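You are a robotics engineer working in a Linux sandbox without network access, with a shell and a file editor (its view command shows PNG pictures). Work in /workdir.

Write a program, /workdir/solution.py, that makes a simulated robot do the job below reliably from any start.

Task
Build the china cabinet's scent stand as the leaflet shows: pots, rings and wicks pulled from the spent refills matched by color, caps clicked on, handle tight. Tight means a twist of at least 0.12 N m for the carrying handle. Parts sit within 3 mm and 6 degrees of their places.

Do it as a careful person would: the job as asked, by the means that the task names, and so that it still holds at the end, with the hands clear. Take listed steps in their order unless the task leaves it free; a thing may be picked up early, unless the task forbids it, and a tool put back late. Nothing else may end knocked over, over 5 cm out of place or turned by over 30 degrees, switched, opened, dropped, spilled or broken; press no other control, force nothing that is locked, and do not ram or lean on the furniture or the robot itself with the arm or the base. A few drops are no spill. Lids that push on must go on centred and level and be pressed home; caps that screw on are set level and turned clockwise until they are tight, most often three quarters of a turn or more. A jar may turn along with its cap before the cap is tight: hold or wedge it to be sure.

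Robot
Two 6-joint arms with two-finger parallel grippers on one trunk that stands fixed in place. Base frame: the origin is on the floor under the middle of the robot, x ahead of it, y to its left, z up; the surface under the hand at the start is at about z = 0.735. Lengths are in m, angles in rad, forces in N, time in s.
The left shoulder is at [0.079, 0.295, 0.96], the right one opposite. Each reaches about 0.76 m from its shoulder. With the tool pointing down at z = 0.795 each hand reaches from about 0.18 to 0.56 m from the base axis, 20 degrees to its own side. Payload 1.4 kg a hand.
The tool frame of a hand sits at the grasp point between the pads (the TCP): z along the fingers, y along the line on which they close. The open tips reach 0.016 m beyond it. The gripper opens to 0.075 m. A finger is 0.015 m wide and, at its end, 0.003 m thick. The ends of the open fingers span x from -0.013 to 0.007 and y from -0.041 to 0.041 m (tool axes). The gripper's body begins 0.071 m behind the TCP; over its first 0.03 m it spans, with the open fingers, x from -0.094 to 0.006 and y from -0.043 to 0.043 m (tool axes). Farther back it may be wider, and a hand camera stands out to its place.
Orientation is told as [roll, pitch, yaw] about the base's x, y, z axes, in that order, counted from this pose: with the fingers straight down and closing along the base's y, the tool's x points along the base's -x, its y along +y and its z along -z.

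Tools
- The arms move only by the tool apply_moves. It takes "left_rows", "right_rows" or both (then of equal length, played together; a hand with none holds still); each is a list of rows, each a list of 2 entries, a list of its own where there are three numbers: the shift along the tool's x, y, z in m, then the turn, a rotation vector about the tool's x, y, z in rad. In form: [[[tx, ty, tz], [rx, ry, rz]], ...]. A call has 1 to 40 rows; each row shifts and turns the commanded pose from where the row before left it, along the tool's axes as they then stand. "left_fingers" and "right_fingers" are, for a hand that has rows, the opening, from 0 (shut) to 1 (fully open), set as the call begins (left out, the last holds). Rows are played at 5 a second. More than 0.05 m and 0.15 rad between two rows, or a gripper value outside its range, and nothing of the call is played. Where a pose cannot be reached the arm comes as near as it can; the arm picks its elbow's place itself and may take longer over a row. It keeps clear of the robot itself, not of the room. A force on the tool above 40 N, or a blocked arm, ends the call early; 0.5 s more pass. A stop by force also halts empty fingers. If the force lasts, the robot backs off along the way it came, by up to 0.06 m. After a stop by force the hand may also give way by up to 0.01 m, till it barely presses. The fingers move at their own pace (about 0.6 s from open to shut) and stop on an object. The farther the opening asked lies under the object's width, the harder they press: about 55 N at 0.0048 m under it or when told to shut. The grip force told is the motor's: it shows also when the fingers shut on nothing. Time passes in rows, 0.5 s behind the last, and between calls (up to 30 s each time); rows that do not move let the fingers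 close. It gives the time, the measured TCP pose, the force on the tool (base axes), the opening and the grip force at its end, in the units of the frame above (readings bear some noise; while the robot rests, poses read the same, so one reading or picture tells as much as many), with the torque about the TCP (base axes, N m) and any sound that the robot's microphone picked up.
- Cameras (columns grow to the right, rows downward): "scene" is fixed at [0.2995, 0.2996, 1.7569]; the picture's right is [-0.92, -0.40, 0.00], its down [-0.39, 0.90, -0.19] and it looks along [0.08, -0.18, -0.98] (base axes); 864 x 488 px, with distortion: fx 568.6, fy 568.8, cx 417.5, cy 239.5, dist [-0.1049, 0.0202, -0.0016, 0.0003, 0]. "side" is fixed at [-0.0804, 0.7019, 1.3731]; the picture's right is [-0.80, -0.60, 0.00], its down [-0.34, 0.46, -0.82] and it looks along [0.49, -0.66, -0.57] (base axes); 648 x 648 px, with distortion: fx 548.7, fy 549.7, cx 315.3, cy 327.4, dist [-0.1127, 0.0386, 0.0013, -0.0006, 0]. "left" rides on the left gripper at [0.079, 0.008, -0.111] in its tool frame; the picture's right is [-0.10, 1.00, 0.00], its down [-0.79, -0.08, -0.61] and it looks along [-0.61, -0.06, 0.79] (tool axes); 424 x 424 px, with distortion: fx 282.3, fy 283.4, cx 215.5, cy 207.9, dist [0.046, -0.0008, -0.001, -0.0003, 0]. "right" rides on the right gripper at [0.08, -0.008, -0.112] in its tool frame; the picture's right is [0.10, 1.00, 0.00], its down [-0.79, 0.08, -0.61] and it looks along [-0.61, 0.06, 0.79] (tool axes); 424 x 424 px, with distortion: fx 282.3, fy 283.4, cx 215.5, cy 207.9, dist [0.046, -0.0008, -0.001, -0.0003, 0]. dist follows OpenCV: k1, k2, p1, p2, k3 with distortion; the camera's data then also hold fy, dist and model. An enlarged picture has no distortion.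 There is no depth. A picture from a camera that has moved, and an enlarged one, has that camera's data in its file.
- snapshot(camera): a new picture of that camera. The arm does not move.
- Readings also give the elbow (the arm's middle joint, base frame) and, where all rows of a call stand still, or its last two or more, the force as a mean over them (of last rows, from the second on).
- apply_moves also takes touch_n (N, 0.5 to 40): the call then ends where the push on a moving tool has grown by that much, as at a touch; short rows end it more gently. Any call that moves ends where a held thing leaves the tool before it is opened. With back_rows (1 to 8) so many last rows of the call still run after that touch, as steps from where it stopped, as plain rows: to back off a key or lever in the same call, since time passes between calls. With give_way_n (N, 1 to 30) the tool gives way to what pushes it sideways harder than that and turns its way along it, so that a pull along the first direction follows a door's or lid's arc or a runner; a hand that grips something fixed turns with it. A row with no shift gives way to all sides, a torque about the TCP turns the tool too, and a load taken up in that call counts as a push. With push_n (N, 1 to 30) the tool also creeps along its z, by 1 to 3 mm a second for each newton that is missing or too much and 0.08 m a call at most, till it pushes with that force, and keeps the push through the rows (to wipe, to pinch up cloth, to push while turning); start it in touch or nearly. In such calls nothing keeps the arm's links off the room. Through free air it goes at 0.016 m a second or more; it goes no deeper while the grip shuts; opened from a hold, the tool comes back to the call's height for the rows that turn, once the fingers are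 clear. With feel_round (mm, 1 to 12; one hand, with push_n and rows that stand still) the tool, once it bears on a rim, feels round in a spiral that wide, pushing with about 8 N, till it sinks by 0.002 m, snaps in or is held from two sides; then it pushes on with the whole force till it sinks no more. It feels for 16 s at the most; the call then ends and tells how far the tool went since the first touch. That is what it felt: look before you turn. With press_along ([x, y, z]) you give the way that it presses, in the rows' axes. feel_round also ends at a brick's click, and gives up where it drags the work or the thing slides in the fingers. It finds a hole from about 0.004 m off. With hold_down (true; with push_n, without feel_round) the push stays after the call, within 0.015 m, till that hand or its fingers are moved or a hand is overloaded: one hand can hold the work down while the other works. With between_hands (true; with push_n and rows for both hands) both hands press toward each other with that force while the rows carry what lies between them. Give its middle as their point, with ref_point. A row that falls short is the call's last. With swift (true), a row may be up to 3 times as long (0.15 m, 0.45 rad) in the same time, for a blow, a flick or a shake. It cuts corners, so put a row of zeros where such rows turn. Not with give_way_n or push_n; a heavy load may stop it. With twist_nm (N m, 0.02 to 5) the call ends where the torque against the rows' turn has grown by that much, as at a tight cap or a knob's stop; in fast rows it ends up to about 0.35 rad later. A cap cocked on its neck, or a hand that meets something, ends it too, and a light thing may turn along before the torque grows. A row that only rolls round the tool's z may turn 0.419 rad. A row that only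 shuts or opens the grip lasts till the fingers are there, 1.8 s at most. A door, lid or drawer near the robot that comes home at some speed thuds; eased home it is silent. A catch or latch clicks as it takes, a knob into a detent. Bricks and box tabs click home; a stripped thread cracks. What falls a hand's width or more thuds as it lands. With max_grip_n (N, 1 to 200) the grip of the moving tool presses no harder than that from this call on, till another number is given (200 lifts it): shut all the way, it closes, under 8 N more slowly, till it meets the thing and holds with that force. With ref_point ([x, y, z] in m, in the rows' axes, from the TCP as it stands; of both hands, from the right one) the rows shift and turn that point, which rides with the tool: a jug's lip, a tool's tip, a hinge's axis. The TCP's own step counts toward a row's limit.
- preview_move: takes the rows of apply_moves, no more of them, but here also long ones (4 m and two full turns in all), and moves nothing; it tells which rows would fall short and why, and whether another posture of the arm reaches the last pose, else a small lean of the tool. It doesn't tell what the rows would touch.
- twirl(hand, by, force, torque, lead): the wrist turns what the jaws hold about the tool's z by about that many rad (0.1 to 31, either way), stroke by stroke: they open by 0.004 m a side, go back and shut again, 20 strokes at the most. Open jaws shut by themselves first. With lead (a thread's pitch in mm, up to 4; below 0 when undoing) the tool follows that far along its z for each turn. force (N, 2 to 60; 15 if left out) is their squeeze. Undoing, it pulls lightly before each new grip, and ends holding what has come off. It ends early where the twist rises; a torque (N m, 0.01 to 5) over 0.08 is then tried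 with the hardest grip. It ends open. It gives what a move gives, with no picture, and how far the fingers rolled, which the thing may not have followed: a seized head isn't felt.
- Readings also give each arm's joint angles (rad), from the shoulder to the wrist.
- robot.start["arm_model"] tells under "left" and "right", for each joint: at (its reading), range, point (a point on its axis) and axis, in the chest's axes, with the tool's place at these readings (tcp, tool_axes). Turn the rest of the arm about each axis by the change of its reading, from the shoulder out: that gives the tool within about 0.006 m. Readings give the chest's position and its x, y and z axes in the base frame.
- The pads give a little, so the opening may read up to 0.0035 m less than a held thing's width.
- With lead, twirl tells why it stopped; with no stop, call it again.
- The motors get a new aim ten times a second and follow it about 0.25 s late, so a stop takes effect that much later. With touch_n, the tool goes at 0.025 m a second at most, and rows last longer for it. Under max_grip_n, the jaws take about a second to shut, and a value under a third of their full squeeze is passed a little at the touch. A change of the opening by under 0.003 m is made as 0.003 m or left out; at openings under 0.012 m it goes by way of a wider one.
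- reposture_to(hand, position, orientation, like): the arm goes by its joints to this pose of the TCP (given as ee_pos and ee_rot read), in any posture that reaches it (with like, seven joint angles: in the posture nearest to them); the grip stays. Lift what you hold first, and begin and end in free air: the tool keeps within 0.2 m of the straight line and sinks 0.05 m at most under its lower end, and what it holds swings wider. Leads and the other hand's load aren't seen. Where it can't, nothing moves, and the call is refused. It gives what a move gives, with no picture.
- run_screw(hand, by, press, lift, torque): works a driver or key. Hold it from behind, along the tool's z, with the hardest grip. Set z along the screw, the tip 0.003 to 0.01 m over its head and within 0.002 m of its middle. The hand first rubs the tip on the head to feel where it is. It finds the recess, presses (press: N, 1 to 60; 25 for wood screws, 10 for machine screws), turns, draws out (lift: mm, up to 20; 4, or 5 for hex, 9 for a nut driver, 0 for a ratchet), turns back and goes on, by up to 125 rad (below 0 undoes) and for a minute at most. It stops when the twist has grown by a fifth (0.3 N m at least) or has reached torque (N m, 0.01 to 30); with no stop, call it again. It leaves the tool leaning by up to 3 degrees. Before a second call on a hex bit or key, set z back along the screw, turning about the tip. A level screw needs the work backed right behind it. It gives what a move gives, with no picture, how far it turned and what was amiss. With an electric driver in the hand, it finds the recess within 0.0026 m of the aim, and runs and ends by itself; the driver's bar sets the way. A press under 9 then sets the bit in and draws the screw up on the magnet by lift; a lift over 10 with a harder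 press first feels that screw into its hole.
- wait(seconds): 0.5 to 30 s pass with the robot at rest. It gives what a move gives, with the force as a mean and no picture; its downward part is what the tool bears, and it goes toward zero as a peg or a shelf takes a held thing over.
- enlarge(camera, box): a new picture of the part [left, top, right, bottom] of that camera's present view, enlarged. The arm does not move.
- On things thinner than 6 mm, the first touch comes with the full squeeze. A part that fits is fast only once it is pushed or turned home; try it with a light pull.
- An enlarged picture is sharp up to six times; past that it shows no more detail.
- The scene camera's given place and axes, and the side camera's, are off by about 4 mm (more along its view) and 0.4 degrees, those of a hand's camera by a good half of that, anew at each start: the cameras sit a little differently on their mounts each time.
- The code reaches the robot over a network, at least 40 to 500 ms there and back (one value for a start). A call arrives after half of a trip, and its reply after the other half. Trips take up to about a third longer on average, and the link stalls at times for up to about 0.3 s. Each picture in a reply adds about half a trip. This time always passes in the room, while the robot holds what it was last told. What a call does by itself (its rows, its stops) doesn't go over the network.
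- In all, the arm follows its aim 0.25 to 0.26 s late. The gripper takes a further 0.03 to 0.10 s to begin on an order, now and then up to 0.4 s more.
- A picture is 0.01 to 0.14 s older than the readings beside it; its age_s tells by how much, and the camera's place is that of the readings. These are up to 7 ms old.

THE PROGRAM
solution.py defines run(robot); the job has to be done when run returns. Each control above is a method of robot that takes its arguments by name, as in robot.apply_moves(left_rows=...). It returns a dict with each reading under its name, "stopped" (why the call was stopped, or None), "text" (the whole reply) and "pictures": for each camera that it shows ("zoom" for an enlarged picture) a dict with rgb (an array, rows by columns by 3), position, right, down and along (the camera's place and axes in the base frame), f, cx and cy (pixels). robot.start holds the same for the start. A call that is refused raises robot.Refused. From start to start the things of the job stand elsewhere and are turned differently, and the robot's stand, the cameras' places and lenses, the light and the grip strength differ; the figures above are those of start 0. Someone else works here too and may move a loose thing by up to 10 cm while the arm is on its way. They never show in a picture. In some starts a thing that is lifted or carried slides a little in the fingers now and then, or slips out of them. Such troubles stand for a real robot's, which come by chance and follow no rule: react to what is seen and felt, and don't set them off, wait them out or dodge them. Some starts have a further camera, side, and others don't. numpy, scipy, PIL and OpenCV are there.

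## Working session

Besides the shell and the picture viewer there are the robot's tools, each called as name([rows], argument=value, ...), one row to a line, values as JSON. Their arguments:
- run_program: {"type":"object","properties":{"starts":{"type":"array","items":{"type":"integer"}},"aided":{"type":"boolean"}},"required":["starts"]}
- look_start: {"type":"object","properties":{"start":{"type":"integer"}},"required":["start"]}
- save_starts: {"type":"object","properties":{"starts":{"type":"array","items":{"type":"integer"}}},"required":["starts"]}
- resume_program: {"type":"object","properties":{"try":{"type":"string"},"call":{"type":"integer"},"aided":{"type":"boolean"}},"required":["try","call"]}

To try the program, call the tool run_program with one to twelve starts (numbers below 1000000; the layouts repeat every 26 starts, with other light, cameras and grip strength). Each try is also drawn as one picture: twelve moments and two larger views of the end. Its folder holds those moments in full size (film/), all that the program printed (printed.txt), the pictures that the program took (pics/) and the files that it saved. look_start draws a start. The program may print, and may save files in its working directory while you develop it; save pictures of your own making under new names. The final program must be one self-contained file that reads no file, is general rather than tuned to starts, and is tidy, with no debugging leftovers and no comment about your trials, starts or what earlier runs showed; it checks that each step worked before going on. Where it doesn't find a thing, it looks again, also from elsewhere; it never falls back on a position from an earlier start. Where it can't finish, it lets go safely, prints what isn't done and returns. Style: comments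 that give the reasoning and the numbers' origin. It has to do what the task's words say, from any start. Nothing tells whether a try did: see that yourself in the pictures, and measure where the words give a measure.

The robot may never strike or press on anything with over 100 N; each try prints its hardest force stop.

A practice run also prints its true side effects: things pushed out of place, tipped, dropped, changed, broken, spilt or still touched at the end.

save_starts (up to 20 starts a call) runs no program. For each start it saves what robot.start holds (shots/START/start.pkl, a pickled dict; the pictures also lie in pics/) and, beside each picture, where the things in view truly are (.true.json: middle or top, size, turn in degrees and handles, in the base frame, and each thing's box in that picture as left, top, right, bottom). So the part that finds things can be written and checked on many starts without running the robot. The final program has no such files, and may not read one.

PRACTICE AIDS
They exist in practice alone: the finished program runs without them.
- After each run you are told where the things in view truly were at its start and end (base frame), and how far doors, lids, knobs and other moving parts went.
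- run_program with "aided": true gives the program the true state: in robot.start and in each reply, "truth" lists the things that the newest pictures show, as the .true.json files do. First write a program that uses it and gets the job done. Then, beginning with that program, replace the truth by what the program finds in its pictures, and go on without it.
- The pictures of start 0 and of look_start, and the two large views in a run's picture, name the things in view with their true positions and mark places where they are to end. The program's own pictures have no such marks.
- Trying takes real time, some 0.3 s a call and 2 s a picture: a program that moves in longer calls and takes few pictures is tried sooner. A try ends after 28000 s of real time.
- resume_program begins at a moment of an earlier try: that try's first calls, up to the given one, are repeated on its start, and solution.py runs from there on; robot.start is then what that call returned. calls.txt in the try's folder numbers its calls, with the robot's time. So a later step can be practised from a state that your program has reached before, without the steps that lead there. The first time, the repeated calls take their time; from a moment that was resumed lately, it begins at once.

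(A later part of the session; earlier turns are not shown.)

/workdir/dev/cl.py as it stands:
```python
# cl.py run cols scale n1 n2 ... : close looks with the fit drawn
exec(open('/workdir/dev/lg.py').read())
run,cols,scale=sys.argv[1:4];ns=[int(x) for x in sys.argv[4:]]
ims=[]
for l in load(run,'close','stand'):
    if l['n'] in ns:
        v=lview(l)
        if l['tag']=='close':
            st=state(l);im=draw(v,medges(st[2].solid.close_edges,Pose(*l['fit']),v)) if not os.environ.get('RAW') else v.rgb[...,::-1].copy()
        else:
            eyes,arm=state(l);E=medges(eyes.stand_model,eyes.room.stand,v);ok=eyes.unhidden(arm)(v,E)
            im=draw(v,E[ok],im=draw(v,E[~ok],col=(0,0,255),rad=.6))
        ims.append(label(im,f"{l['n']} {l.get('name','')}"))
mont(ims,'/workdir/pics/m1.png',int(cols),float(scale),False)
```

run_program(starts=[272,273,274,275,276,277,278,279,280,281,282,283], aided=false)

```text
start 272: the program ran to its end; ended at 1427 s after 755 calls; force stops 0; side effects: none; picture: runs/053_start272/film.png
truly, at the start (base frame, m): yellow scent pot middle [0.251, -0.098, 0.773], turned 152.0 degrees; yellow wick middle [0.315, 0.232, 0.788], turned -99.0 degrees; purple scent pot middle [0.303, 0.117, 0.773], turned -8.0 degrees; purple wick middle [0.315, -0.238, 0.788], turned -93.0 degrees; red scent pot middle [0.42, -0.146, 0.773], turned 129.0 degrees; red wick middle [0.39, 0.327, 0.788], turned -87.0 degrees; green scent pot middle [0.403, 0.137, 0.773], turned 51.0 degrees; green wick middle [0.39, -0.333, 0.788], turned -81.0 degrees; pierced cap middle [0.538, 0.138, 0.759], turned -2.0 degrees; pierced cap middle [0.593, -0.079, 0.751], turned 12.0 degrees; pierced cap middle [0.465, 0.162, 0.759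], turned -99.0 degrees; pierced cap middle [0.515, -0.239, 0.759], turned 138.0 degrees; carrying handle middle [0.515, -0.003, 0.808], turned 0.0 degrees; lilac refill bottle middle [0.315, -0.238, 0.773], turned -93.0 degrees; lemon refill bottle middle [0.315, 0.232, 0.773], turned -99.0 degrees; pine refill bottle middle [0.39, -0.333, 0.773], turned -81.0 degrees
truly, at the end (base frame, m): yellow scent pot middle [0.424, 0.04, 0.789], turned 176.0 degrees; yellow wick middle [0.423, 0.039, 0.807], turned -121.0 degrees; purple scent pot middle [0.423, -0.047, 0.789], turned -33.0 degrees; purple wick middle [0.423, -0.048, 0.807], turned -87.0 degrees; red scent pot middle [0.337, 0.04, 0.789], turned 152.0 degrees; red wick middle [0.338, 0.04, 0.807], turned -157.0 degrees; green scent pot middle [0.337, -0.045, 0.789], turned 27.0 degrees; green wick middle [0.338, -0.045, 0.807], turned -21.0 degrees; pierced cap middle [0.337, 0.04, 0.832], turned 83.0 degrees; pierced cap middle [0.337, -0.045, 0.832], turned 101.0 degrees; pierced cap middle [0.424, 0.04, 0.832], turned 119.0 degrees; pierced cap middle [0.423, -0.047, 0.832], turned -55.0 degrees; carrying handle middle [0.38, -0.003, 0.827], turned 47.0 degrees; cherry refill bottle middle [0.393, 0.328, 0.773], turned -92.0 degrees; lemon refill bottle middle [0.316, 0.232, 0.773], turned -98.0 degrees; pine refill bottle middle [0.393, -0.335, 0.773], turned -82.0 degrees
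[ 755 t 1425 r 2380 c 217] The scent stand is built.

start 273: the program ran to its end; ended at 1675 s after 887 calls; force stops 0; side effects: none; picture: runs/053_start273/film.png
truly, at the start (base frame, m): yellow scent pot middle [0.424, -0.086, 0.773], turned -57.0 degrees; yellow wick middle [0.465, 0.282, 0.788], turned -99.0 degrees; purple scent pot middle [0.494, 0.173, 0.773], turned 171.0 degrees; purple wick middle [0.465, -0.188, 0.788], turned -93.0 degrees; red scent pot middle [0.533, -0.108, 0.773], turned -36.0 degrees; red wick middle [0.54, 0.377, 0.788], turned -87.0 degrees; green scent pot middle [0.561, 0.198, 0.773], turned -177.0 degrees; green wick middle [0.54, -0.283, 0.788], turned -81.0 degrees; pierced cap middle [0.645, 0.177, 0.764], turned 0.0 degrees; pierced cap middle [0.608, -0.085, 0.759], turned -8.0 degrees; pierced cap middle [0.598, 0.268, 0.759], turned -177.0 degrees; pierced cap middle [0.62, -0.226, 0.759], turned 164.0 degrees; carrying handle middle [0.665, 0.047, 0.808], turned 0.0 degrees; lemon refill bottle middle [0.465, 0.282, 0.773], turned -99.0 degrees; cherry refill bottle middle [0.54, 0.377, 0.773], turned -87.0 degrees; pine refill bottle middle [0.54, -0.283, 0.773], turned -81.0 degrees
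truly, at the end (base frame, m): yellow scent pot middle [0.572, 0.084, 0.789], turned -37.0 degrees; yellow wick middle [0.572, 0.085, 0.807], turned -126.0 degrees; purple scent pot middle [0.567, -0.002, 0.789], turned 155.0 degrees; purple wick middle [0.568, -0.002, 0.807], turned -86.0 degrees; red scent pot middle [0.487, 0.089, 0.789], turned -16.0 degrees; red wick middle [0.487, 0.089, 0.807], turned -130.0 degrees; green scent pot middle [0.48, 0.004, 0.789], turned 155.0 degrees; green wick middle [0.479, 0.003, 0.807], turned -49.0 degrees; pierced cap middle [0.572, 0.084, 0.832], turned -15.0 degrees; pierced cap middle [0.48, 0.004, 0.832], turned -136.0 degrees; pierced cap middle [0.567, -0.002, 0.832], turned 141.0 degrees; pierced cap middle [0.487, 0.089, 0.832], turned -94.0 degrees; carrying handle middle [0.526, 0.044, 0.827], turned -9.0 degrees; lemon refill bottle middle [0.468, 0.282, 0.773], turned -102.0 degrees; cherry refill bottle middle [0.541, 0.376, 0.773], turned -90.0 degrees
[ 138 t  233 r  386 c  34] Setback: the red pot is not where it was.
[ 783 t 1431 r 2307 c 197] Setback: the left arm stopped: stopped in row 4 (left hand): the held thing left the tool; the commanded pose is now the measured one.
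[ 887 t 1672 r 2655 c 214] The scent stand is built.

start 274: the program ran to its end; ended at 1480 s after 753 calls; force stops 0; side effects: none; picture: runs/053_start274/film.png
truly, at the start (base frame, m): yellow scent pot middle [0.37, -0.026, 0.773], turned 139.0 degrees; yellow wick middle [0.365, 0.332, 0.788], turned -99.0 degrees; purple scent pot middle [0.306, 0.221, 0.773], turned 152.0 degrees; purple wick middle [0.365, -0.138, 0.788], turned -93.0 degrees; red scent pot middle [0.493, -0.016, 0.773], turned 8.0 degrees; red wick middle [0.44, 0.427, 0.788], turned -87.0 degrees; green scent pot middle [0.476, 0.256, 0.773], turned 48.0 degrees; green wick middle [0.44, -0.233, 0.788], turned -81.0 degrees; pierced cap middle [0.602, 0.213, 0.759], turned -96.0 degrees; pierced cap middle [0.573, -0.011, 0.759], turned -146.0 degrees; pierced cap middle [0.522, 0.335, 0.759], turned -148.0 degrees; pierced cap middle [0.604, -0.093, 0.759], turned 116.0 degrees; carrying handle middle [0.565, 0.097, 0.808], turned 0.0 degrees; marble scent stand middle [0.43, 0.097, 0.758], turned -90.0 degrees; grey baize board middle [0.45, 0.097, 0.745], turned -90.0 degrees; lemon refill bottle middle [0.365, 0.332, 0.773], turned -99.0 degrees
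truly, at the end (base frame, m): yellow scent pot middle [0.474, 0.139, 0.789], turned 164.0 degrees; yellow wick middle [0.475, 0.139, 0.807], turned -136.0 degrees; purple scent pot middle [0.474, 0.054, 0.789], turned 104.0 degrees; purple wick middle [0.474, 0.054, 0.807], turned -68.0 degrees; red scent pot middle [0.388, 0.14, 0.789], turned 20.0 degrees; red wick middle [0.388, 0.14, 0.807], turned -135.0 degrees; green scent pot middle [0.388, 0.053, 0.789], turned 12.0 degrees; green wick middle [0.388, 0.052, 0.807], turned -46.0 degrees; pierced cap middle [0.474, 0.054, 0.832], turned -24.0 degrees; pierced cap middle [0.388, 0.053, 0.832], turned 42.0 degrees; pierced cap middle [0.474, 0.139, 0.832], turned 72.0 degrees; pierced cap middle [0.388, 0.14, 0.832], turned -24.0 degrees; carrying handle middle [0.431, 0.097, 0.827], turned 35.0 degrees; lemon refill bottle middle [0.364, 0.332, 0.773], turned -99.0 degrees; cherry refill bottle middle [0.441, 0.426, 0.773], turned -88.0 degrees; pine refill bottle middle [0.443, -0.231, 0.773], turned -82.0 degrees
[ 753 t 1476 r 2363 c 201] The scent stand is built.

start 275: the program ran to its end; ended at 1579 s after 982 calls; force stops 0; side effects: none; picture: runs/053_start275/film.png
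truly, at the start (base frame, m): yellow scent pot middle [0.365, 0.003, 0.773], turned 174.0 degrees; yellow wick middle [0.415, 0.282, 0.788], turned -99.0 degrees; purple scent pot middle [0.364, 0.189, 0.773], turned -45.0 degrees; purple wick middle [0.415, -0.188, 0.788], turned -93.0 degrees; red scent pot middle [0.477, -0.086, 0.773], turned 52.0 degrees; red wick middle [0.49, 0.377, 0.788], turned -87.0 degrees; green scent pot middle [0.517, 0.178, 0.773], turned 46.0 degrees; green wick middle [0.49, -0.283, 0.788], turned -81.0 degrees; pierced cap middle [0.626, 0.199, 0.759], turned 63.0 degrees; pierced cap middle [0.637, -0.081, 0.759], turned 19.0 degrees; pierced cap middle [0.641, 0.258, 0.759], turned 97.0 degrees; pierced cap middle [0.559, -0.236, 0.759], turned -142.0 degrees; carrying handle middle [0.615, 0.047, 0.808], turned 0.0 degrees; lilac refill bottle middle [0.415, -0.188, 0.773], turned -93.0 degrees; marble scent stand middle [0.48, 0.047, 0.758], turned -90.0 degrees; lemon refill bottle middle [0.415, 0.282, 0.773], turned -99.0 degrees
truly, at the end (base frame, m): yellow scent pot middle [0.524, 0.09, 0.789], turned -174.0 degrees; yellow wick middle [0.524, 0.091, 0.807], turned -113.0 degrees; purple scent pot middle [0.524, 0.005, 0.789], turned -69.0 degrees; purple wick middle [0.523, 0.004, 0.807], turned -68.0 degrees; red scent pot middle [0.438, 0.09, 0.789], turned -159.0 degrees; red wick middle [0.439, 0.09, 0.807], turned -124.0 degrees; green scent pot middle [0.438, 0.004, 0.789], turned 22.0 degrees; green wick middle [0.437, 0.005, 0.807], turned -52.0 degrees; pierced cap middle [0.524, 0.005, 0.832], turned 138.0 degrees; pierced cap middle [0.438, 0.004, 0.832], turned -174.0 degrees; pierced cap middle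 [0.438, 0.09, 0.832], turned 42.0 degrees; pierced cap middle [0.524, 0.09, 0.832], turned 66.0 degrees; carrying handle middle [0.48, 0.047, 0.827], turned 24.0 degrees; lemon refill bottle middle [0.416, 0.281, 0.773], turned -101.0 degrees; cherry refill bottle middle [0.491, 0.376, 0.773], turned -94.0 degrees; lilac refill bottle middle [0.415, -0.185, 0.773], turned -96.0 degrees
[ 127 t  183 r  315 c  33] Setback: the right arm stopped: stopped in row 7 (right hand): the held thing left the tool; the commanded pose is now the measured one.
[ 982 t 1577 r 2551 c 291] The scent stand is built.

start 276: the program ran to its end; ended at 1245 s after 770 calls; force stops 0; side effects: none; picture: runs/053_start276/film.png
truly, at the start (base frame, m): yellow scent pot middle [0.304, 0.061, 0.773], turned 162.0 degrees; yellow wick middle [0.365, 0.382, 0.788], turned -99.0 degrees; purple scent pot middle [0.368, 0.323, 0.773], turned 87.0 degrees; purple wick middle [0.365, -0.088, 0.788], turned -93.0 degrees; red scent pot middle [0.456, -0.011, 0.773], turned -81.0 degrees; red wick middle [0.44, 0.477, 0.788], turned -87.0 degrees; green scent pot middle [0.441, 0.28, 0.773], turned -157.0 degrees; green wick middle [0.44, -0.183, 0.788], turned -81.0 degrees; pierced cap middle [0.586, 0.3, 0.759], turned -91.0 degrees; pierced cap middle [0.59, 0.084, 0.759], turned -152.0 degrees; pierced cap middle [0.514, 0.363, 0.759], turned -175.0 degrees; pierced cap middle [0.496, -0.073, 0.759], turned 125.0 degrees; carrying handle middle [0.565, 0.147, 0.808], turned 0.0 degrees; lilac refill bottle middle [0.365, -0.088, 0.773], turned -93.0 degrees; lemon refill bottle middle [0.365, 0.382, 0.773], turned -99.0 degrees; marble scent stand middle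 [0.43, 0.147, 0.758], turned -90.0 degrees
truly, at the end (base frame, m): yellow scent pot middle [0.473, 0.191, 0.789], turned -162.0 degrees; yellow wick middle [0.473, 0.191, 0.807], turned -125.0 degrees; purple scent pot middle [0.472, 0.105, 0.789], turned 53.0 degrees; purple wick middle [0.473, 0.104, 0.807], turned -70.0 degrees; red scent pot middle [0.387, 0.19, 0.789], turned -70.0 degrees; red wick middle [0.387, 0.19, 0.807], turned -136.0 degrees; green scent pot middle [0.388, 0.104, 0.789], turned 168.0 degrees; green wick middle [0.387, 0.105, 0.807], turned -36.0 degrees; pierced cap middle [0.387, 0.19, 0.832], turned -168.0 degrees; pierced cap middle [0.388, 0.104, 0.832], turned 72.0 degrees; pierced cap middle [0.473, 0.191, 0.832], turned 96.0 degrees; pierced cap middle [0.472, 0.105, 0.832], turned 90.0 degrees; carrying handle middle [0.43, 0.147, 0.827], turned 30.0 degrees; lemon refill bottle middle [0.365, 0.381, 0.773], turned -99.0 degrees; cherry refill bottle middle [0.442, 0.478, 0.773], turned -89.0 degrees; pine refill bottle middle [0.441, -0.179, 0.773], turned -83.0 degrees
[  63 t  111 r  166 c  22] Setback: the purple pot is not where it was.
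[ 770 t 1244 r 2186 c 200] The scent stand is built.

start 277: the program ran to its end; ended at 1598 s after 767 calls; force stops 0; side effects: none; picture: runs/053_start277/film.png
truly, at the start (base frame, m): yellow scent pot middle [0.331, -0.076, 0.773], turned -173.0 degrees; yellow wick middle [0.365, 0.332, 0.788], turned -99.0 degrees; purple scent pot middle [0.32, 0.229, 0.773], turned 127.0 degrees; purple wick middle [0.365, -0.138, 0.788], turned -93.0 degrees; red scent pot middle [0.435, -0.048, 0.773], turned -90.0 degrees; red wick middle [0.44, 0.427, 0.788], turned -87.0 degrees; green scent pot middle [0.435, 0.242, 0.773], turned -90.0 degrees; green wick middle [0.44, -0.233, 0.788], turned -81.0 degrees; pierced cap middle [0.491, 0.28, 0.759], turned -157.0 degrees; pierced cap middle [0.492, -0.053, 0.759], turned -146.0 degrees; pierced cap middle [0.559, 0.314, 0.759], turned 13.0 degrees; pierced cap middle [0.504, -0.163, 0.759], turned -147.0 degrees; carrying handle middle [0.565, 0.097, 0.808], turned 0.0 degrees; lemon refill bottle middle [0.365, 0.332, 0.773], turned -99.0 degrees; cherry refill bottle middle [0.44, 0.427, 0.773], turned -87.0 degrees; pine refill bottle middle [0.44, -0.233, 0.773], turned -81.0 degrees
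truly, at the end (base frame, m): yellow scent pot middle [0.474, 0.14, 0.789], turned -134.0 degrees; yellow wick middle [0.475, 0.14, 0.807], turned -136.0 degrees; purple scent pot middle [0.473, 0.054, 0.789], turned 102.0 degrees; purple wick middle [0.473, 0.054, 0.807], turned -54.0 degrees; red scent pot middle [0.387, 0.139, 0.789], turned -78.0 degrees; red wick middle [0.387, 0.139, 0.807], turned -138.0 degrees; green scent pot middle [0.387, 0.055, 0.789], turned -114.0 degrees; green wick middle [0.386, 0.054, 0.807], turned -48.0 degrees; pierced cap middle [0.474, 0.14, 0.832], turned 89.0 degrees; pierced cap middle [0.387, 0.139, 0.832], turned 95.0 degrees; pierced cap middle [0.387, 0.055, 0.832], turned -79.0 degrees; pierced cap middle [0.473, 0.054, 0.832], turned 137.0 degrees; carrying handle middle [0.43, 0.097, 0.827], turned 35.0 degrees; lemon refill bottle middle [0.362, 0.333, 0.773], turned -98.0 degrees; cherry refill bottle middle [0.441, 0.426, 0.773], turned -88.0 degrees; pine refill bottle middle [0.439, -0.233, 0.773], turned -88.0 degrees
[ 176 t  338 r  513 c  54] Setback: the left arm stopped: stopped in row 7 (left hand): the held thing left the tool; the commanded pose is now the measured one.
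[ 767 t 1594 r 2518 c 207] The scent stand is built.

start 278: the program ran to its end; ended at 1333 s after 814 calls; force stops 0; side effects: none; picture: runs/053_start278/film.png
truly, at the start (base frame, m): yellow scent pot middle [0.327, -0.125, 0.773], turned -134.0 degrees; yellow wick middle [0.365, 0.232, 0.788], turned -99.0 degrees; purple scent pot middle [0.35, 0.142, 0.773], turned -90.0 degrees; purple wick middle [0.365, -0.238, 0.788], turned -93.0 degrees; red scent pot middle [0.483, -0.146, 0.773], turned -124.0 degrees; red wick middle [0.44, 0.327, 0.788], turned -87.0 degrees; green scent pot middle [0.471, 0.14, 0.773], turned 9.0 degrees; green wick middle [0.44, -0.333, 0.788], turned -81.0 degrees; pierced cap middle [0.533, 0.142, 0.759], turned 157.0 degrees; pierced cap middle [0.658, 0.007, 0.751], turned -120.0 degrees; pierced cap middle [0.694, 0.155, 0.751], turned 168.0 degrees; pierced cap middle [0.571, -0.213, 0.759], turned 85.0 degrees; carrying handle middle [0.565, -0.003, 0.808], turned 0.0 degrees; lilac refill bottle middle [0.365, -0.238, 0.773], turned -93.0 degrees; lemon refill bottle middle [0.365, 0.232, 0.773], turned -99.0 degrees; pine refill bottle middle [0.44, -0.333, 0.773], turned -81.0 degrees
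truly, at the end (base frame, m): yellow scent pot middle [0.473, 0.04, 0.789], turned -109.0 degrees; yellow wick middle [0.473, 0.041, 0.807], turned -118.0 degrees; purple scent pot middle [0.472, -0.047, 0.789], turned -114.0 degrees; purple wick middle [0.473, -0.048, 0.807], turned -76.0 degrees; red scent pot middle [0.387, 0.041, 0.789], turned -100.0 degrees; red wick middle [0.386, 0.04, 0.807], turned -121.0 degrees; green scent pot middle [0.387, -0.046, 0.789], turned -15.0 degrees; green wick middle [0.386, -0.046, 0.807], turned -36.0 degrees; pierced cap middle [0.473, 0.04, 0.832], turned 162.0 degrees; pierced cap middle [0.387, -0.046, 0.832], turned -132.0 degrees; pierced cap middle [0.387, 0.041, 0.832], turned 6.0 degrees; pierced cap middle [0.472, -0.047, 0.832], turned -48.0 degrees; carrying handle middle [0.43, -0.003, 0.827], turned 30.0 degrees; lilac refill bottle middle [0.363, -0.24, 0.773], turned -96.0 degrees; pine refill bottle middle [0.439, -0.334, 0.773], turned -71.0 degrees; lemon refill bottle middle [0.367, 0.232, 0.773], turned -99.0 degrees
[ 581 t  915 r 1548 c 142] Setback: the left arm stopped: stopped in row 4 (left hand): the held thing left the tool; the commanded pose is now the measured one.
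[ 814 t 1331 r 2235 c 191] The scent stand is built.

start 279: the program ran to its end; ended at 1538 s after 958 calls; force stops 0; side effects: none; picture: runs/053_start279/film.png
truly, at the start (base frame, m): yellow scent pot middle [0.366, -0.032, 0.773], turned -173.0 degrees; yellow wick middle [0.415, 0.332, 0.788], turned -99.0 degrees; purple scent pot middle [0.367, 0.255, 0.773], turned -48.0 degrees; purple wick middle [0.415, -0.138, 0.788], turned -93.0 degrees; red scent pot middle [0.471, -0.063, 0.773], turned 5.0 degrees; red wick middle [0.49, 0.427, 0.788], turned -87.0 degrees; green scent pot middle [0.546, 0.217, 0.773], turned 106.0 degrees; green wick middle [0.49, -0.233, 0.788], turned -81.0 degrees; pierced cap middle [0.725, 0.188, 0.751], turned 116.0 degrees; pierced cap middle [0.614, -0.068, 0.759], turned -145.0 degrees; pierced cap middle [0.567, 0.283, 0.759], turned 158.0 degrees; pierced cap middle [0.629, -0.171, 0.759], turned -41.0 degrees; carrying handle middle [0.615, 0.097, 0.808], turned 0.0 degrees; lilac refill bottle middle [0.415, -0.138, 0.773], turned -93.0 degrees; lemon refill bottle middle [0.415, 0.332, 0.773], turned -99.0 degrees; cherry refill bottle middle [0.49, 0.427, 0.773], turned -87.0 degrees
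truly, at the end (base frame, m): yellow scent pot middle [0.524, 0.14, 0.789], turned -148.0 degrees; yellow wick middle [0.524, 0.14, 0.807], turned -124.0 degrees; purple scent pot middle [0.523, 0.054, 0.789], turned -60.0 degrees; purple wick middle [0.523, 0.054, 0.807], turned -66.0 degrees; red scent pot middle [0.438, 0.141, 0.789], turned 18.0 degrees; red wick middle [0.438, 0.141, 0.807], turned -125.0 degrees; green scent pot middle [0.437, 0.055, 0.789], turned 82.0 degrees; green wick middle [0.436, 0.055, 0.807], turned -32.0 degrees; pierced cap middle [0.437, 0.055, 0.832], turned 126.0 degrees; pierced cap middle [0.438, 0.141, 0.832], turned -85.0 degrees; pierced cap middle [0.524, 0.14, 0.832], turned 84.0 degrees; pierced cap middle [0.523, 0.054, 0.832], turned -133.0 degrees; carrying handle middle [0.48, 0.097, 0.827], turned 2.0 degrees; lemon refill bottle middle [0.417, 0.333, 0.773], turned -101.0 degrees; cherry refill bottle middle [0.492, 0.428, 0.773], turned -89.0 degrees; pine refill bottle middle [0.494, -0.233, 0.773], turned -73.0 degrees
[ 778 t 1189 r 1927 c 202] Setback: the handle does not go in.
[ 819 t 1242 r 2012 c 207] Setback: the fingers miss the handle.
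[ 821 t 1244 r 2016 c 208] Setback: no clear way for the left arm.
[ 821 t 1244 r 2018 c 210] Setback: no clear way for the left arm.
[ 839 t 1273 r 2048 c 214] Setback: the fingers miss the handle.
[ 958 t 1537 r 2460 c 249] The scent stand is built.

start 280: the program ran to its end; ended at 1324 s after 785 calls; force stops 0; side effects: none; picture: runs/053_start280/film.png
truly, at the start (base frame, m): yellow scent pot middle [0.348, -0.092, 0.773], turned -108.0 degrees; yellow wick middle [0.415, 0.282, 0.788], turned -99.0 degrees; purple scent pot middle [0.4, 0.192, 0.773], turned -90.0 degrees; purple wick middle [0.415, -0.188, 0.788], turned -93.0 degrees; red scent pot middle [0.468, -0.113, 0.773], turned -87.0 degrees; red wick middle [0.49, 0.377, 0.788], turned -87.0 degrees; green scent pot middle [0.478, 0.239, 0.773], turned 2.0 degrees; green wick middle [0.49, -0.283, 0.788], turned -81.0 degrees; pierced cap middle [0.589, 0.202, 0.759], turned -32.0 degrees; pierced cap middle [0.638, -0.043, 0.759], turned -139.0 degrees; pierced cap middle [0.608, 0.28, 0.759], turned 153.0 degrees; pierced cap middle [0.641, -0.175, 0.759], turned -152.0 degrees; carrying handle middle [0.615, 0.047, 0.808], turned 0.0 degrees; lemon refill bottle middle [0.415, 0.282, 0.773], turned -99.0 degrees; cherry refill bottle middle [0.49, 0.377, 0.773], turned -87.0 degrees; pine refill bottle middle [0.49, -0.283, 0.773], turned -81.0 degrees
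truly, at the end (base frame, m): yellow scent pot middle [0.523, 0.09, 0.789], turned -83.0 degrees; yellow wick middle [0.524, 0.089, 0.807], turned -140.0 degrees; purple scent pot middle [0.524, 0.003, 0.789], turned -113.0 degrees; purple wick middle [0.523, 0.003, 0.807], turned -78.0 degrees; red scent pot middle [0.437, 0.089, 0.789], turned -62.0 degrees; red wick middle [0.437, 0.09, 0.807], turned -149.0 degrees; green scent pot middle [0.437, 0.003, 0.789], turned -21.0 degrees; green wick middle [0.437, 0.003, 0.807], turned -34.0 degrees; pierced cap middle [0.523, 0.09, 0.832], turned -156.0 degrees; pierced cap middle [0.437, 0.003, 0.832], turned 168.0 degrees; pierced cap middle [0.524, 0.003, 0.832], turned 60.0 degrees; pierced cap middle [0.437, 0.089, 0.832], turned -84.0 degrees; carrying handle middle [0.48, 0.047, 0.827], turned 24.0 degrees; lemon refill bottle middle [0.416, 0.284, 0.773], turned -101.0 degrees; cherry refill bottle middle [0.494, 0.378, 0.773], turned -89.0 degrees; pine refill bottle middle [0.49, -0.284, 0.773], turned -72.0 degrees
[ 434 t  687 r 1168 c 124] Setback: the cap is not where it was.
[ 785 t 1323 r 2201 c 228] The scent stand is built.

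start 281: the program ran to its end; ended at 1214 s after 757 calls; force stops 0; side effects: none; picture: runs/053_start281/film.png
truly, at the start (base frame, m): yellow scent pot middle [0.294, -0.018, 0.773], turned 68.0 degrees; yellow wick middle [0.365, 0.332, 0.788], turned -99.0 degrees; purple scent pot middle [0.3, 0.265, 0.773], turned -134.0 degrees; purple wick middle [0.365, -0.138, 0.788], turned -93.0 degrees; red scent pot middle [0.47, -0.068, 0.773], turned -61.0 degrees; red wick middle [0.44, 0.427, 0.788], turned -87.0 degrees; green scent pot middle [0.408, 0.237, 0.773], turned -141.0 degrees; green wick middle [0.44, -0.233, 0.788], turned -81.0 degrees; pierced cap middle [0.495, 0.262, 0.759], turned -8.0 degrees; pierced cap middle [0.571, -0.003, 0.759], turned -12.0 degrees; pierced cap middle [0.578, 0.332, 0.759], turned 163.0 degrees; pierced cap middle [0.531, -0.172, 0.759], turned 135.0 degrees; carrying handle middle [0.565, 0.097, 0.808], turned 0.0 degrees; lilac refill bottle middle [0.365, -0.138, 0.773], turned -93.0 degrees; lemon refill bottle middle [0.365, 0.332, 0.773], turned -99.0 degrees; pine refill bottle middle [0.44, -0.233, 0.773], turned -81.0 degrees
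truly, at the end (base frame, m): yellow scent pot middle [0.474, 0.14, 0.789], turned 105.0 degrees; yellow wick middle [0.475, 0.14, 0.807], turned -135.0 degrees; purple scent pot middle [0.474, 0.053, 0.789], turned -99.0 degrees; purple wick middle [0.473, 0.054, 0.807], turned -57.0 degrees; red scent pot middle [0.387, 0.141, 0.789], turned -37.0 degrees; red wick middle [0.388, 0.141, 0.807], turned -136.0 degrees; green scent pot middle [0.388, 0.055, 0.789], turned -166.0 degrees; green wick middle [0.388, 0.054, 0.807], turned -45.0 degrees; pierced cap middle [0.474, 0.14, 0.832], turned 162.0 degrees; pierced cap middle [0.388, 0.055, 0.832], turned -78.0 degrees; pierced cap middle [0.387, 0.141, 0.832], turned -144.0 degrees; pierced cap middle [0.474, 0.053, 0.832], turned 60.0 degrees; carrying handle middle [0.43, 0.097, 0.827], turned 36.0 degrees; lemon refill bottle middle [0.367, 0.333, 0.773], turned -98.0 degrees; cherry refill bottle middle [0.442, 0.427, 0.773], turned -87.0 degrees; pine refill bottle middle [0.438, -0.234, 0.773], turned -82.0 degrees
[  97 t  151 r  240 c  32] Setback: the red pot is not where it was.
[ 757 t 1214 r 2103 c 206] The scent stand is built.

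start 282: the program ran to its end; ended at 1068 s after 651 calls; force stops 0; side effects: none; picture: runs/053_start282/film.png
truly, at the start (base frame, m): yellow scent pot middle [0.303, -0.055, 0.773], turned 137.0 degrees; yellow wick middle [0.365, 0.332, 0.788], turned -99.0 degrees; purple scent pot middle [0.335, 0.265, 0.773], turned -146.0 degrees; purple wick middle [0.365, -0.138, 0.788], turned -93.0 degrees; red scent pot middle [0.42, -0.019, 0.773], turned -92.0 degrees; red wick middle [0.44, 0.427, 0.788], turned -87.0 degrees; green scent pot middle [0.492, 0.276, 0.773], turned 179.0 degrees; green wick middle [0.44, -0.233, 0.788], turned -81.0 degrees; pierced cap middle [0.545, 0.227, 0.764], turned 0.0 degrees; pierced cap middle [0.555, -0.053, 0.759], turned -127.0 degrees; pierced cap middle [0.545, 0.302, 0.764], turned 0.0 degrees; pierced cap middle [0.627, -0.112, 0.756], turned -48.0 degrees; carrying handle middle [0.565, 0.097, 0.808], turned 0.0 degrees; lilac refill bottle middle [0.365, -0.138, 0.773], turned -93.0 degrees; pine refill bottle middle [0.44, -0.233, 0.773], turned -81.0 degrees; lemon refill bottle middle [0.365, 0.332, 0.773], turned -99.0 degrees
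truly, at the end (base frame, m): yellow scent pot middle [0.474, 0.14, 0.789], turned 162.0 degrees; yellow wick middle [0.474, 0.14, 0.807], turned -135.0 degrees; purple scent pot middle [0.473, 0.053, 0.789], turned -170.0 degrees; purple wick middle [0.473, 0.053, 0.807], turned -69.0 degrees; red scent pot middle [0.388, 0.139, 0.789], turned -79.0 degrees; red wick middle [0.387, 0.139, 0.807], turned -140.0 degrees; green scent pot middle [0.388, 0.053, 0.789], turned 143.0 degrees; green wick middle [0.387, 0.052, 0.807], turned -51.0 degrees; pierced cap middle [0.473, 0.053, 0.832], turned -24.0 degrees; pierced cap middle [0.388, 0.139, 0.832], turned -30.0 degrees; pierced cap middle [0.474, 0.14, 0.832], turned -12.0 degrees; pierced cap middle [0.388, 0.053, 0.832], turned 54.0 degrees; carrying handle middle [0.43, 0.097, 0.827], turned 36.0 degrees; lemon refill bottle middle [0.365, 0.33, 0.773], turned -98.0 degrees; cherry refill bottle middle [0.442, 0.426, 0.773], turned -87.0 degrees; pine refill bottle middle [0.441, -0.233, 0.773], turned -82.0 degrees
[ 651 t 1067 r 1746 c 145] The scent stand is built.

start 283: the program ran to its end; ended at 1703 s after 987 calls; force stops 0; side effects: none; picture: runs/053_start283/film.png
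truly, at the start (base frame, m): yellow scent pot middle [0.307, 0.037, 0.773], turned 21.0 degrees; yellow wick middle [0.365, 0.332, 0.788], turned -99.0 degrees; purple scent pot middle [0.349, 0.253, 0.773], turned -99.0 degrees; purple wick middle [0.365, -0.138, 0.788], turned -93.0 degrees; red scent pot middle [0.435, -0.048, 0.773], turned -90.0 degrees; red wick middle [0.44, 0.427, 0.788], turned -87.0 degrees; green scent pot middle [0.436, 0.222, 0.773], turned -159.0 degrees; green wick middle [0.44, -0.233, 0.788], turned -81.0 degrees; pierced cap middle [0.606, 0.288, 0.759], turned 53.0 degrees; pierced cap middle [0.554, 0.023, 0.759], turned -111.0 degrees; pierced cap middle [0.604, 0.337, 0.759], turned 171.0 degrees; pierced cap middle [0.46, -0.109, 0.759], turned -100.0 degrees; carrying handle middle [0.565, 0.097, 0.808], turned 0.0 degrees; lemon refill bottle middle [0.365, 0.332, 0.773], turned -99.0 degrees; marble scent stand middle [0.43, 0.097, 0.758], turned -90.0 degrees; grey baize board middle [0.45, 0.097, 0.745], turned -90.0 degrees
truly, at the end (base frame, m): yellow scent pot middle [0.474, 0.139, 0.789], turned 46.0 degrees; yellow wick middle [0.474, 0.139, 0.807], turned -135.0 degrees; purple scent pot middle [0.473, 0.053, 0.789], turned -110.0 degrees; purple wick middle [0.473, 0.053, 0.807], turned -52.0 degrees; red scent pot middle [0.388, 0.14, 0.789], turned -78.0 degrees; red wick middle [0.387, 0.141, 0.807], turned -107.0 degrees; green scent pot middle [0.388, 0.054, 0.789], turned 177.0 degrees; green wick middle [0.387, 0.054, 0.807], turned -61.0 degrees; pierced cap middle [0.473, 0.053, 0.832], turned 65.0 degrees; pierced cap middle [0.388, 0.054, 0.832], turned -78.0 degrees; pierced cap middle [0.388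, 0.14, 0.832], turned 6.0 degrees; pierced cap middle [0.474, 0.139, 0.832], turned 144.0 degrees; carrying handle middle [0.43, 0.097, 0.827], turned 37.0 degrees; lemon refill bottle middle [0.365, 0.331, 0.773], turned -97.0 degrees; cherry refill bottle middle [0.442, 0.429, 0.773], turned -89.0 degrees; pine refill bottle middle [0.439, -0.232, 0.773], turned -82.0 degrees
[ 352 t  570 r  946 c  79] Setback: the left arm stopped: stopped in row 4 (left hand): the held thing left the tool; the commanded pose is now the measured one.
[ 625 t 1035 r 1736 c 156] Setback: the fingers shut to 0.0 mm on the cap.
[ 987 t 1698 r 2807 c 248] The scent stand is built.
```

```bash
cd /workdir; awk '/plan handle/{f=1} f' runs/053_start279/notes.txt | cut -c1-210 | grep -v "check stand" | head -90
```

```text
[ 701 t 1110 r 1804 c 198] plan handle left cost 0.2 at [0.6165 0.093  0.808 ] rest None
[ 704 t 1119 r 1811 c 198]   close left handle  score 0.84 share 0.63/184 moved [-0.6 -0.1 -0.1] [-0.1 -0.  -0. ] no truth
[ 708 t 1124 r 1816 c 198] clasp left handle lean 33 w 0.0276
[ 711 t 1129 r 1824 c 198]   stand left moved [-0.8 -0.3  0.1]
[ 712 t 1129 r 1825 c 199]   close left handle held score 0.88 share 0.59/155 moved [0.9 0.2 1.9] [-0.4 -0.4 -0. ] no truth
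[ 714 t 1131 r 1829 c 199]   stand left moved [ 0.2 -0.5  0.1]
[ 720 t 1137 r 1835 c 199] above left handle lean 32 miss [-1.   0.  12.6]
[ 724 t 1140 r 1841 c 199] lowered handle height 8.5 miss [ 4.9 -0.8]
[ 726 t 1142 r 1844 c 200]   close left handle held score 0.90 share 0.66/144 moved [ 0.   0.2 -0.2] [-0.7  3.8  0.1] no truth
[ 728 t 1143 r 1847 c 200]   stand left moved [-0.2  0.5 -0.7]
[ 730 t 1145 r 1849 c 200] above left handle lean 36 miss [-0.1 -0.1 12.6]
[ 734 t 1149 r 1855 c 200] lowered handle height 7.8 miss [ 7.3 -1. ]
[ 736 t 1150 r 1860 c 200]   close left handle held score 0.89 share 0.63/142 moved [ 0.2 -0.   0.6] [-0.2  3.5  0.1] no truth
[ 738 t 1152 r 1863 c 200]   stand left moved [ 0.2 -0.4  0.3]
[ 740 t 1154 r 1865 c 200] above left handle lean 40 miss [-0.3  0.5 13. ]
[ 744 t 1158 r 1872 c 200] lowered handle height 8.5 miss [ 7.3 -0.5]
[ 746 t 1159 r 1876 c 201]   close left handle held score 0.91 share 0.65/134 moved [ 0.1  0.2 -0.2] [-0.7  2.8  0.1] no truth
[ 748 t 1161 r 1879 c 201]   stand left moved [-0.3  0.3 -0.4]
[ 749 t 1162 r 1881 c 201] above left handle lean 42 miss [-0.4  0.2 12.3]
[ 753 t 1166 r 1887 c 201] lowered handle height 7.9 miss [ 7.8 -1.5]
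[ 755 t 1167 r 1891 c 201]   close left handle held score 0.90 share 0.76/116 moved [0.2 0.  0.9] [-0.3  4.5  0.1] no truth
[ 757 t 1169 r 1895 c 202]   stand left moved [-0.1  0.3 -0.7]
[ 759 t 1171 r 1897 c 202] above left handle lean 47 miss [-0.3  0.1 14.2]
[ 763 t 1175 r 1904 c 202] lowered handle height 8.1 miss [ 8.2 -1.4]
[ 765 t 1176 r 1908 c 202]   close left handle held score 0.90 share 0.55/132 moved [-0.   0.  -0.3] [ 0.6 -3.9 -0.1] no truth
[ 767 t 1178 r 1911 c 202]   stand left moved [ 0.5 -2.3  1.5]
[ 773 t 1184 r 1918 c 202] above left handle lean 43 miss [ 0.8  0.1 12.6]
[ 777 t 1188 r 1924 c 202] lowered handle height 9.0 miss [ 8.6 -2.2]
Setback: the handle does not go in.
[ 788 t 1199 r 1946 c 205] survey loose 4 built 12 missing []
[ 790 t 1208 r 1956 c 205]   stand left moved [-0.9 -1.2 -0.6]
[ 791 t 1208 r 1958 c 206]   close left handle held score 0.86 share 0.59/122 moved [-0.2 -0.4 -0.5] [-0.5  2.3 -0. ] no truth
[ 793 t 1211 r 1961 c 206]   stand left moved [-0.3  0.9 -0.8]
[ 798 t 1215 r 1967 c 206] above left handle lean 45 miss [ 0.5 -0.3 12.8]
[ 802 t 1219 r 1973 c 206] lowered handle height 7.5 miss [6. 1.]
[ 804 t 1220 r 1977 c 206]   close left handle held score 0.89 share 0.64/114 moved [-0.1 -0.4 -0. ] [ 0.1  1.7 -0. ] no truth
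[ 806 t 1222 r 1980 c 206]   stand left moved [ 0.1 -0.3  1. ]
[ 811 t 1227 r 1985 c 207] above left handle lean 47 miss [-0.  -0.1 12.2]
[ 815 t 1230 r 1993 c 207] lowered handle height -2.7 miss [-0.4  0.3]
[ 816 t 1235 r 2003 c 207] stroke turned 132 stops 0 T [-0.04  0.09  0.05]
Setback: the fingers miss the handle.
Setback: no clear way for the left arm.
Setback: no clear way for the left arm.
[ 829 t 1256 r 2035 c 213] survey loose 4 built 13 missing []
[ 832 t 1265 r 2042 c 214]   stand left moved [-0.6  1.8 -0.5]
Setback: the fingers miss the handle.
[ 848 t 1281 r 2070 c 223] survey loose 5 built 12 missing []
[ 848 t 1281 r 2071 c 223] plan handle right cost 1.8 at [0.4925 0.0321 0.7655] rest [ 0.3776 -0.0277  0.8637]
[ 851 t 1297 r 2083 c 223]   close right handle  score 0.62 share 0.47/132 moved [-5.4  7.   5.1] [ 0.1  0.  -8.7] no truth
[ 852 t 1297 r 2085 c 224]   close right handle  score 0.74 share 0.42/159 moved [-0.9  1.3  2.1] [ 9.1 -1.4 -0. ] no truth
[ 852 t 1297 r 2085 c 224] replan handle True
[ 852 t 1297 r 2086 c 226] plan handle right cost 0.5 at [0.4871 0.0391 0.7706] rest [ 0.3788 -0.0291  0.7634]
[ 854 t 1302 r 2091 c 226]   close right handle  score 0.67 share 0.55/179 moved [  2.6 -17.7  -4. ] [ 2.9 -0.6  7.7] no truth
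[ 855 t 1302 r 2093 c 227]   close right handle  score 0.63 share 0.48/164 moved [  9.3 -13.8  -6.6] [ 7.2 -2.3  0.2] no truth
[ 860 t 1309 r 2099 c 227] clasp right handle lean 35 w 0.0296
[ 866 t 1323 r 2119 c 228] down right handle [ 0.4822 -0.0863  0.7675]
[ 872 t 1327 r 2136 c 235] survey loose 5 built 12 missing []
[ 872 t 1327 r 2137 c 235] plan handle right cost 1.5 at [ 0.4279 -0.0669  0.7561] rest [ 0.3766 -0.035   0.8624]
[ 875 t 1344 r 2148 c 236]   close right handle  score 0.92 share 0.54/123 moved [ 0.   2.1 -0.1] [-1.2 -1.5  6.3] no truth
[ 876 t 1344 r 2150 c 237]   close right handle  score 0.94 share 0.68/132 moved [-4.8  5.  -0.8] [0.5 0.5 1. ] no truth
[ 879 t 1349 r 2153 c 237] clasp right handle lean 36 w 0.0272
[ 882 t 1358 r 2161 c 237]   close right handle held score 0.92 share 0.71/112 moved [-0.2  0.  -1.3] [ 2.  -1.5  0.2] no truth
[ 886 t 1363 r 2166 c 238] down right handle [ 0.3845 -0.0292  0.743 ]
[ 892 t 1367 r 2183 c 245] survey loose 5 built 12 missing []
[ 892 t 1367 r 2183 c 245] plan handle left cost 0.0 at [ 0.3755 -0.0329  0.808 ] rest None
[ 895 t 1381 r 2193 c 245]   close left handle  score 0.78 share 0.58/187 moved [ 2.4 -3.   0.3] [-0.5 -0.  -0. ] no truth
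[ 899 t 1385 r 2198 c 245] clasp left handle lean 20 w 0.0274
[ 902 t 1392 r 2208 c 245]   stand left moved [-1.3 -1.9  0.1]
[ 903 t 1392 r 2210 c 246]   close left handle held score 0.84 share 0.62/169 moved [0.1 0.2 0.2] [-1.2  0.2  0. ] no truth
[ 905 t 1394 r 2214 c 246]   stand left moved [0.3 0.8 0.2]
[ 911 t 1400 r 2221 c 246] above left handle lean 20 miss [ 0.1 -1.1 12.5]
[ 915 t 1403 r 2226 c 246] lowered handle height 0.1 miss [0.9 0.6]
[ 916 t 1410 r 2244 c 246] stroke turned 144 stops 0 T [ 0.02 -0.54  0.09]
[ 920 t 1424 r 2270 c 246] stroke turned 337 stops 0 T [-0.18 -0.46  0.05]
[ 924 t 1439 r 2299 c 246] stroke turned 529 stops 0 T [-0.08 -0.08  0.06]
[ 928 t 1453 r 2323 c 246] stroke turned 721 stops 0 T [ 0.   -0.07  0.1 ]
[ 932 t 1467 r 2353 c 246] stroke turned 913 stops 0 T [ 0.09 -0.19  0.05]
[ 936 t 1482 r 2380 c 246] stroke turned 1105 stops 0 T [-0.05 -0.02  0.11]
[ 941 t 1502 r 2421 c 246] stroke turned 1296 stops 0 T [-0.01  0.02  0.05]
[ 946 t 1521 r 2445 c 246] STOP left [-0.442   0.698   1.271   0.927   0.2238  0.801 ] 16 [-0.4207  0.8522  0.9963  1.3243  0.3208  1.6806] ['stopped in row 4 (left hand): the torque grew by the amount asked; t
[ 946 t 1521 r 2445 c 246] stroke turned 1441 stops 1 T [-0.05 -0.1   0.01]
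[ 950 t 1529 r 2451 c 246] STOP left [-0.49    0.901   0.894   1.426  -0.3702 -1.751 ] 40 [-0.438   0.6862  1.2961  0.883   0.1871  0.6724] ['stopped in row 2 (left hand): the torque grew by the amount asked; t
[ 950 t 1529 r 2451 c 246] stroke turned 1441 stops 2 T [-0.11 -0.22 -0.06]
[ 958 t 1537 r 2460 c 249] survey loose 4 built 13 missing []
The scent stand is built.
```

```bash
cd /workdir; for f in runs/0[2-5]*/notes.txt; do awk -v f=$f '/above .* handle/{l=$0; sub(/.*lean /,"",l); sub(/ .*/,"",l)} /lowered handle/{h=$0; sub(/.*height /,"",h); gsub(/ +/," ",h); s=s" | "l":"h} END{if(s) print substr(f,6,13), s}' $f; done | sed 's/ miss / /g' | awk '{print}' | sort -t'|' -k2 | cut -c1-200; python3 dev/cl.py 053_start279 4 0.5 712 726 736 746 755 765 804 903
```

```text
050_start205/  | 19:0.5 [ 0.2 -0.8]
039_start228/  | 19:0.6 [-1.4 -0.4]
053_start272/  | 19:1.1 [ 0.4 -1.3]
042_start228/  | 20:-0.1 [-1.7 0.2]
031_start114/  | 20:-0.2 [0.1 0.3]
038_start217/  | 20:-0.3 [ 0.9 -0.4]
038_start223/  | 20:-0.8 [ 2.3 -1.6]
031_start111/  | 20:-1.1 [1. 1.6]
031_start119/  | 20:-1.2 [0.3 1.3]
048_start205/  | 20:-1.9 [ 2.8 -1.2]
053_start276/  | 20:0.0 [ 2.6 -0.2]
031_start129/  | 20:0.0 [-0. 0.8]
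041_start228/  | 20:0.1 [-1.2 -0.1]
031_start116/  | 20:0.1 [-1.2 1.2]
028_start104/  | 20:0.2 [-1.4 0.4]
053_start275/  | 20:0.3 [-0.2 -0.4]
038_start233/  | 20:0.3 [-0.6 -0.1]
047_start205/  | 20:0.4 [-0.5 -0.5]
046_start205/  | 20:0.5 [-0.3 -0.7]
031_start120/  | 20:1.0 [ 0.7 -1.2]
031_start124/  | 20:1.1 [-1.8 -0.3]
043_start228/  | 21:-0.0 [-1. -0.3]
049_start205/  | 21:0.5 [-0.4 0.3]
034_start75/n  | 21:0.8 [0.3 0.7]
053_start280/  | 21:7.6 [ 0.4 -1.3] | 20:0.1 [-0.2 0.8]
031_start113/  | 22:-0.6 [0.5 0.7]
028_start110/  | 26:0.9 [-1.4 -2.2]
053_start273/  | 26:6.6 [1.3 0.4] | 26:0.3 [-2.5 0.4]
037_start179/  | 27:-0.0 [0.8 1.2]
028_start105/  | 27:-0.3 [ 1.7 -0.8]
053_start282/  | 27:-0.6 [-0.7 0.3]
028_start126/  | 27:-0.8 [ 1. -0.5]
053_start277/  | 27:-0.9 [0.4 0.4]
053_start283/  | 27:-1.2 [3.9 1.1]
053_start281/  | 27:0.0 [-0.4 0.1]
031_start112/  | 27:0.2 [0.2 0.4]
038_start205/  | 27:0.3 [-1.2 0.2]
037_start153/  | 27:0.5 [ 0. -0.1]
028_start117/  | 27:0.8 [-1.4 0.2]
038_start221/  | 27:1.1 [-0.5 0.7]
028_start107/  | 27:1.4 [-0.2 0.6]
038_start210/  | 28:-0.6 [-0.6 1.1]
038_start203/  | 28:0.4 [-0.5 -0.2]
053_start274/  | 29:7.6 [ 7.5 -0.6] | 30:0.7 [-0.5 0.5]
028_start108/  | 30:10.0 [1.5 1.1] | 28:9.4 [-0. 1.1] | 28:2.5 [-0.9 -0. ]
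037_start151/  | 31:6.6 [0.5 0.1] | 28:-1.3 [1.1 1.7]
037_start135/  | 32:-0.2 [-0.2 0.1]
031_start128/  | 32:0.6 [ 0.5 -0.4]
053_start279/  | 32:8.5 [ 4.9 -0.8] | 36:7.8 [ 7.3 -1. ] | 40:8.5 [ 7.3 -0.5] | 42:7.9 [ 7.8 -1.5] | 47:8.1 [ 8.2 -1.4] | 43:9.0 [ 8.6 -2.2] | 45:7.5 [6. 1.] | 47:-2.7 [-0.4 0.3] | 20:0.1 [0.9 0.6]
045_start228/  | 33:1.2 [ 0.2 -0.4]
031_start122/  | 34:-0.5 [0.6 2. ]
040_start228/  | 35:9.6 [ 6. -1.7] | 35:1.3 [-2.2 0.3]
053_start278/  | 39:6.8 [ 5.6 -1.2] | 39:7.2 [ 5. -0.5] | 40:1.3 [1.2 0.1]
```

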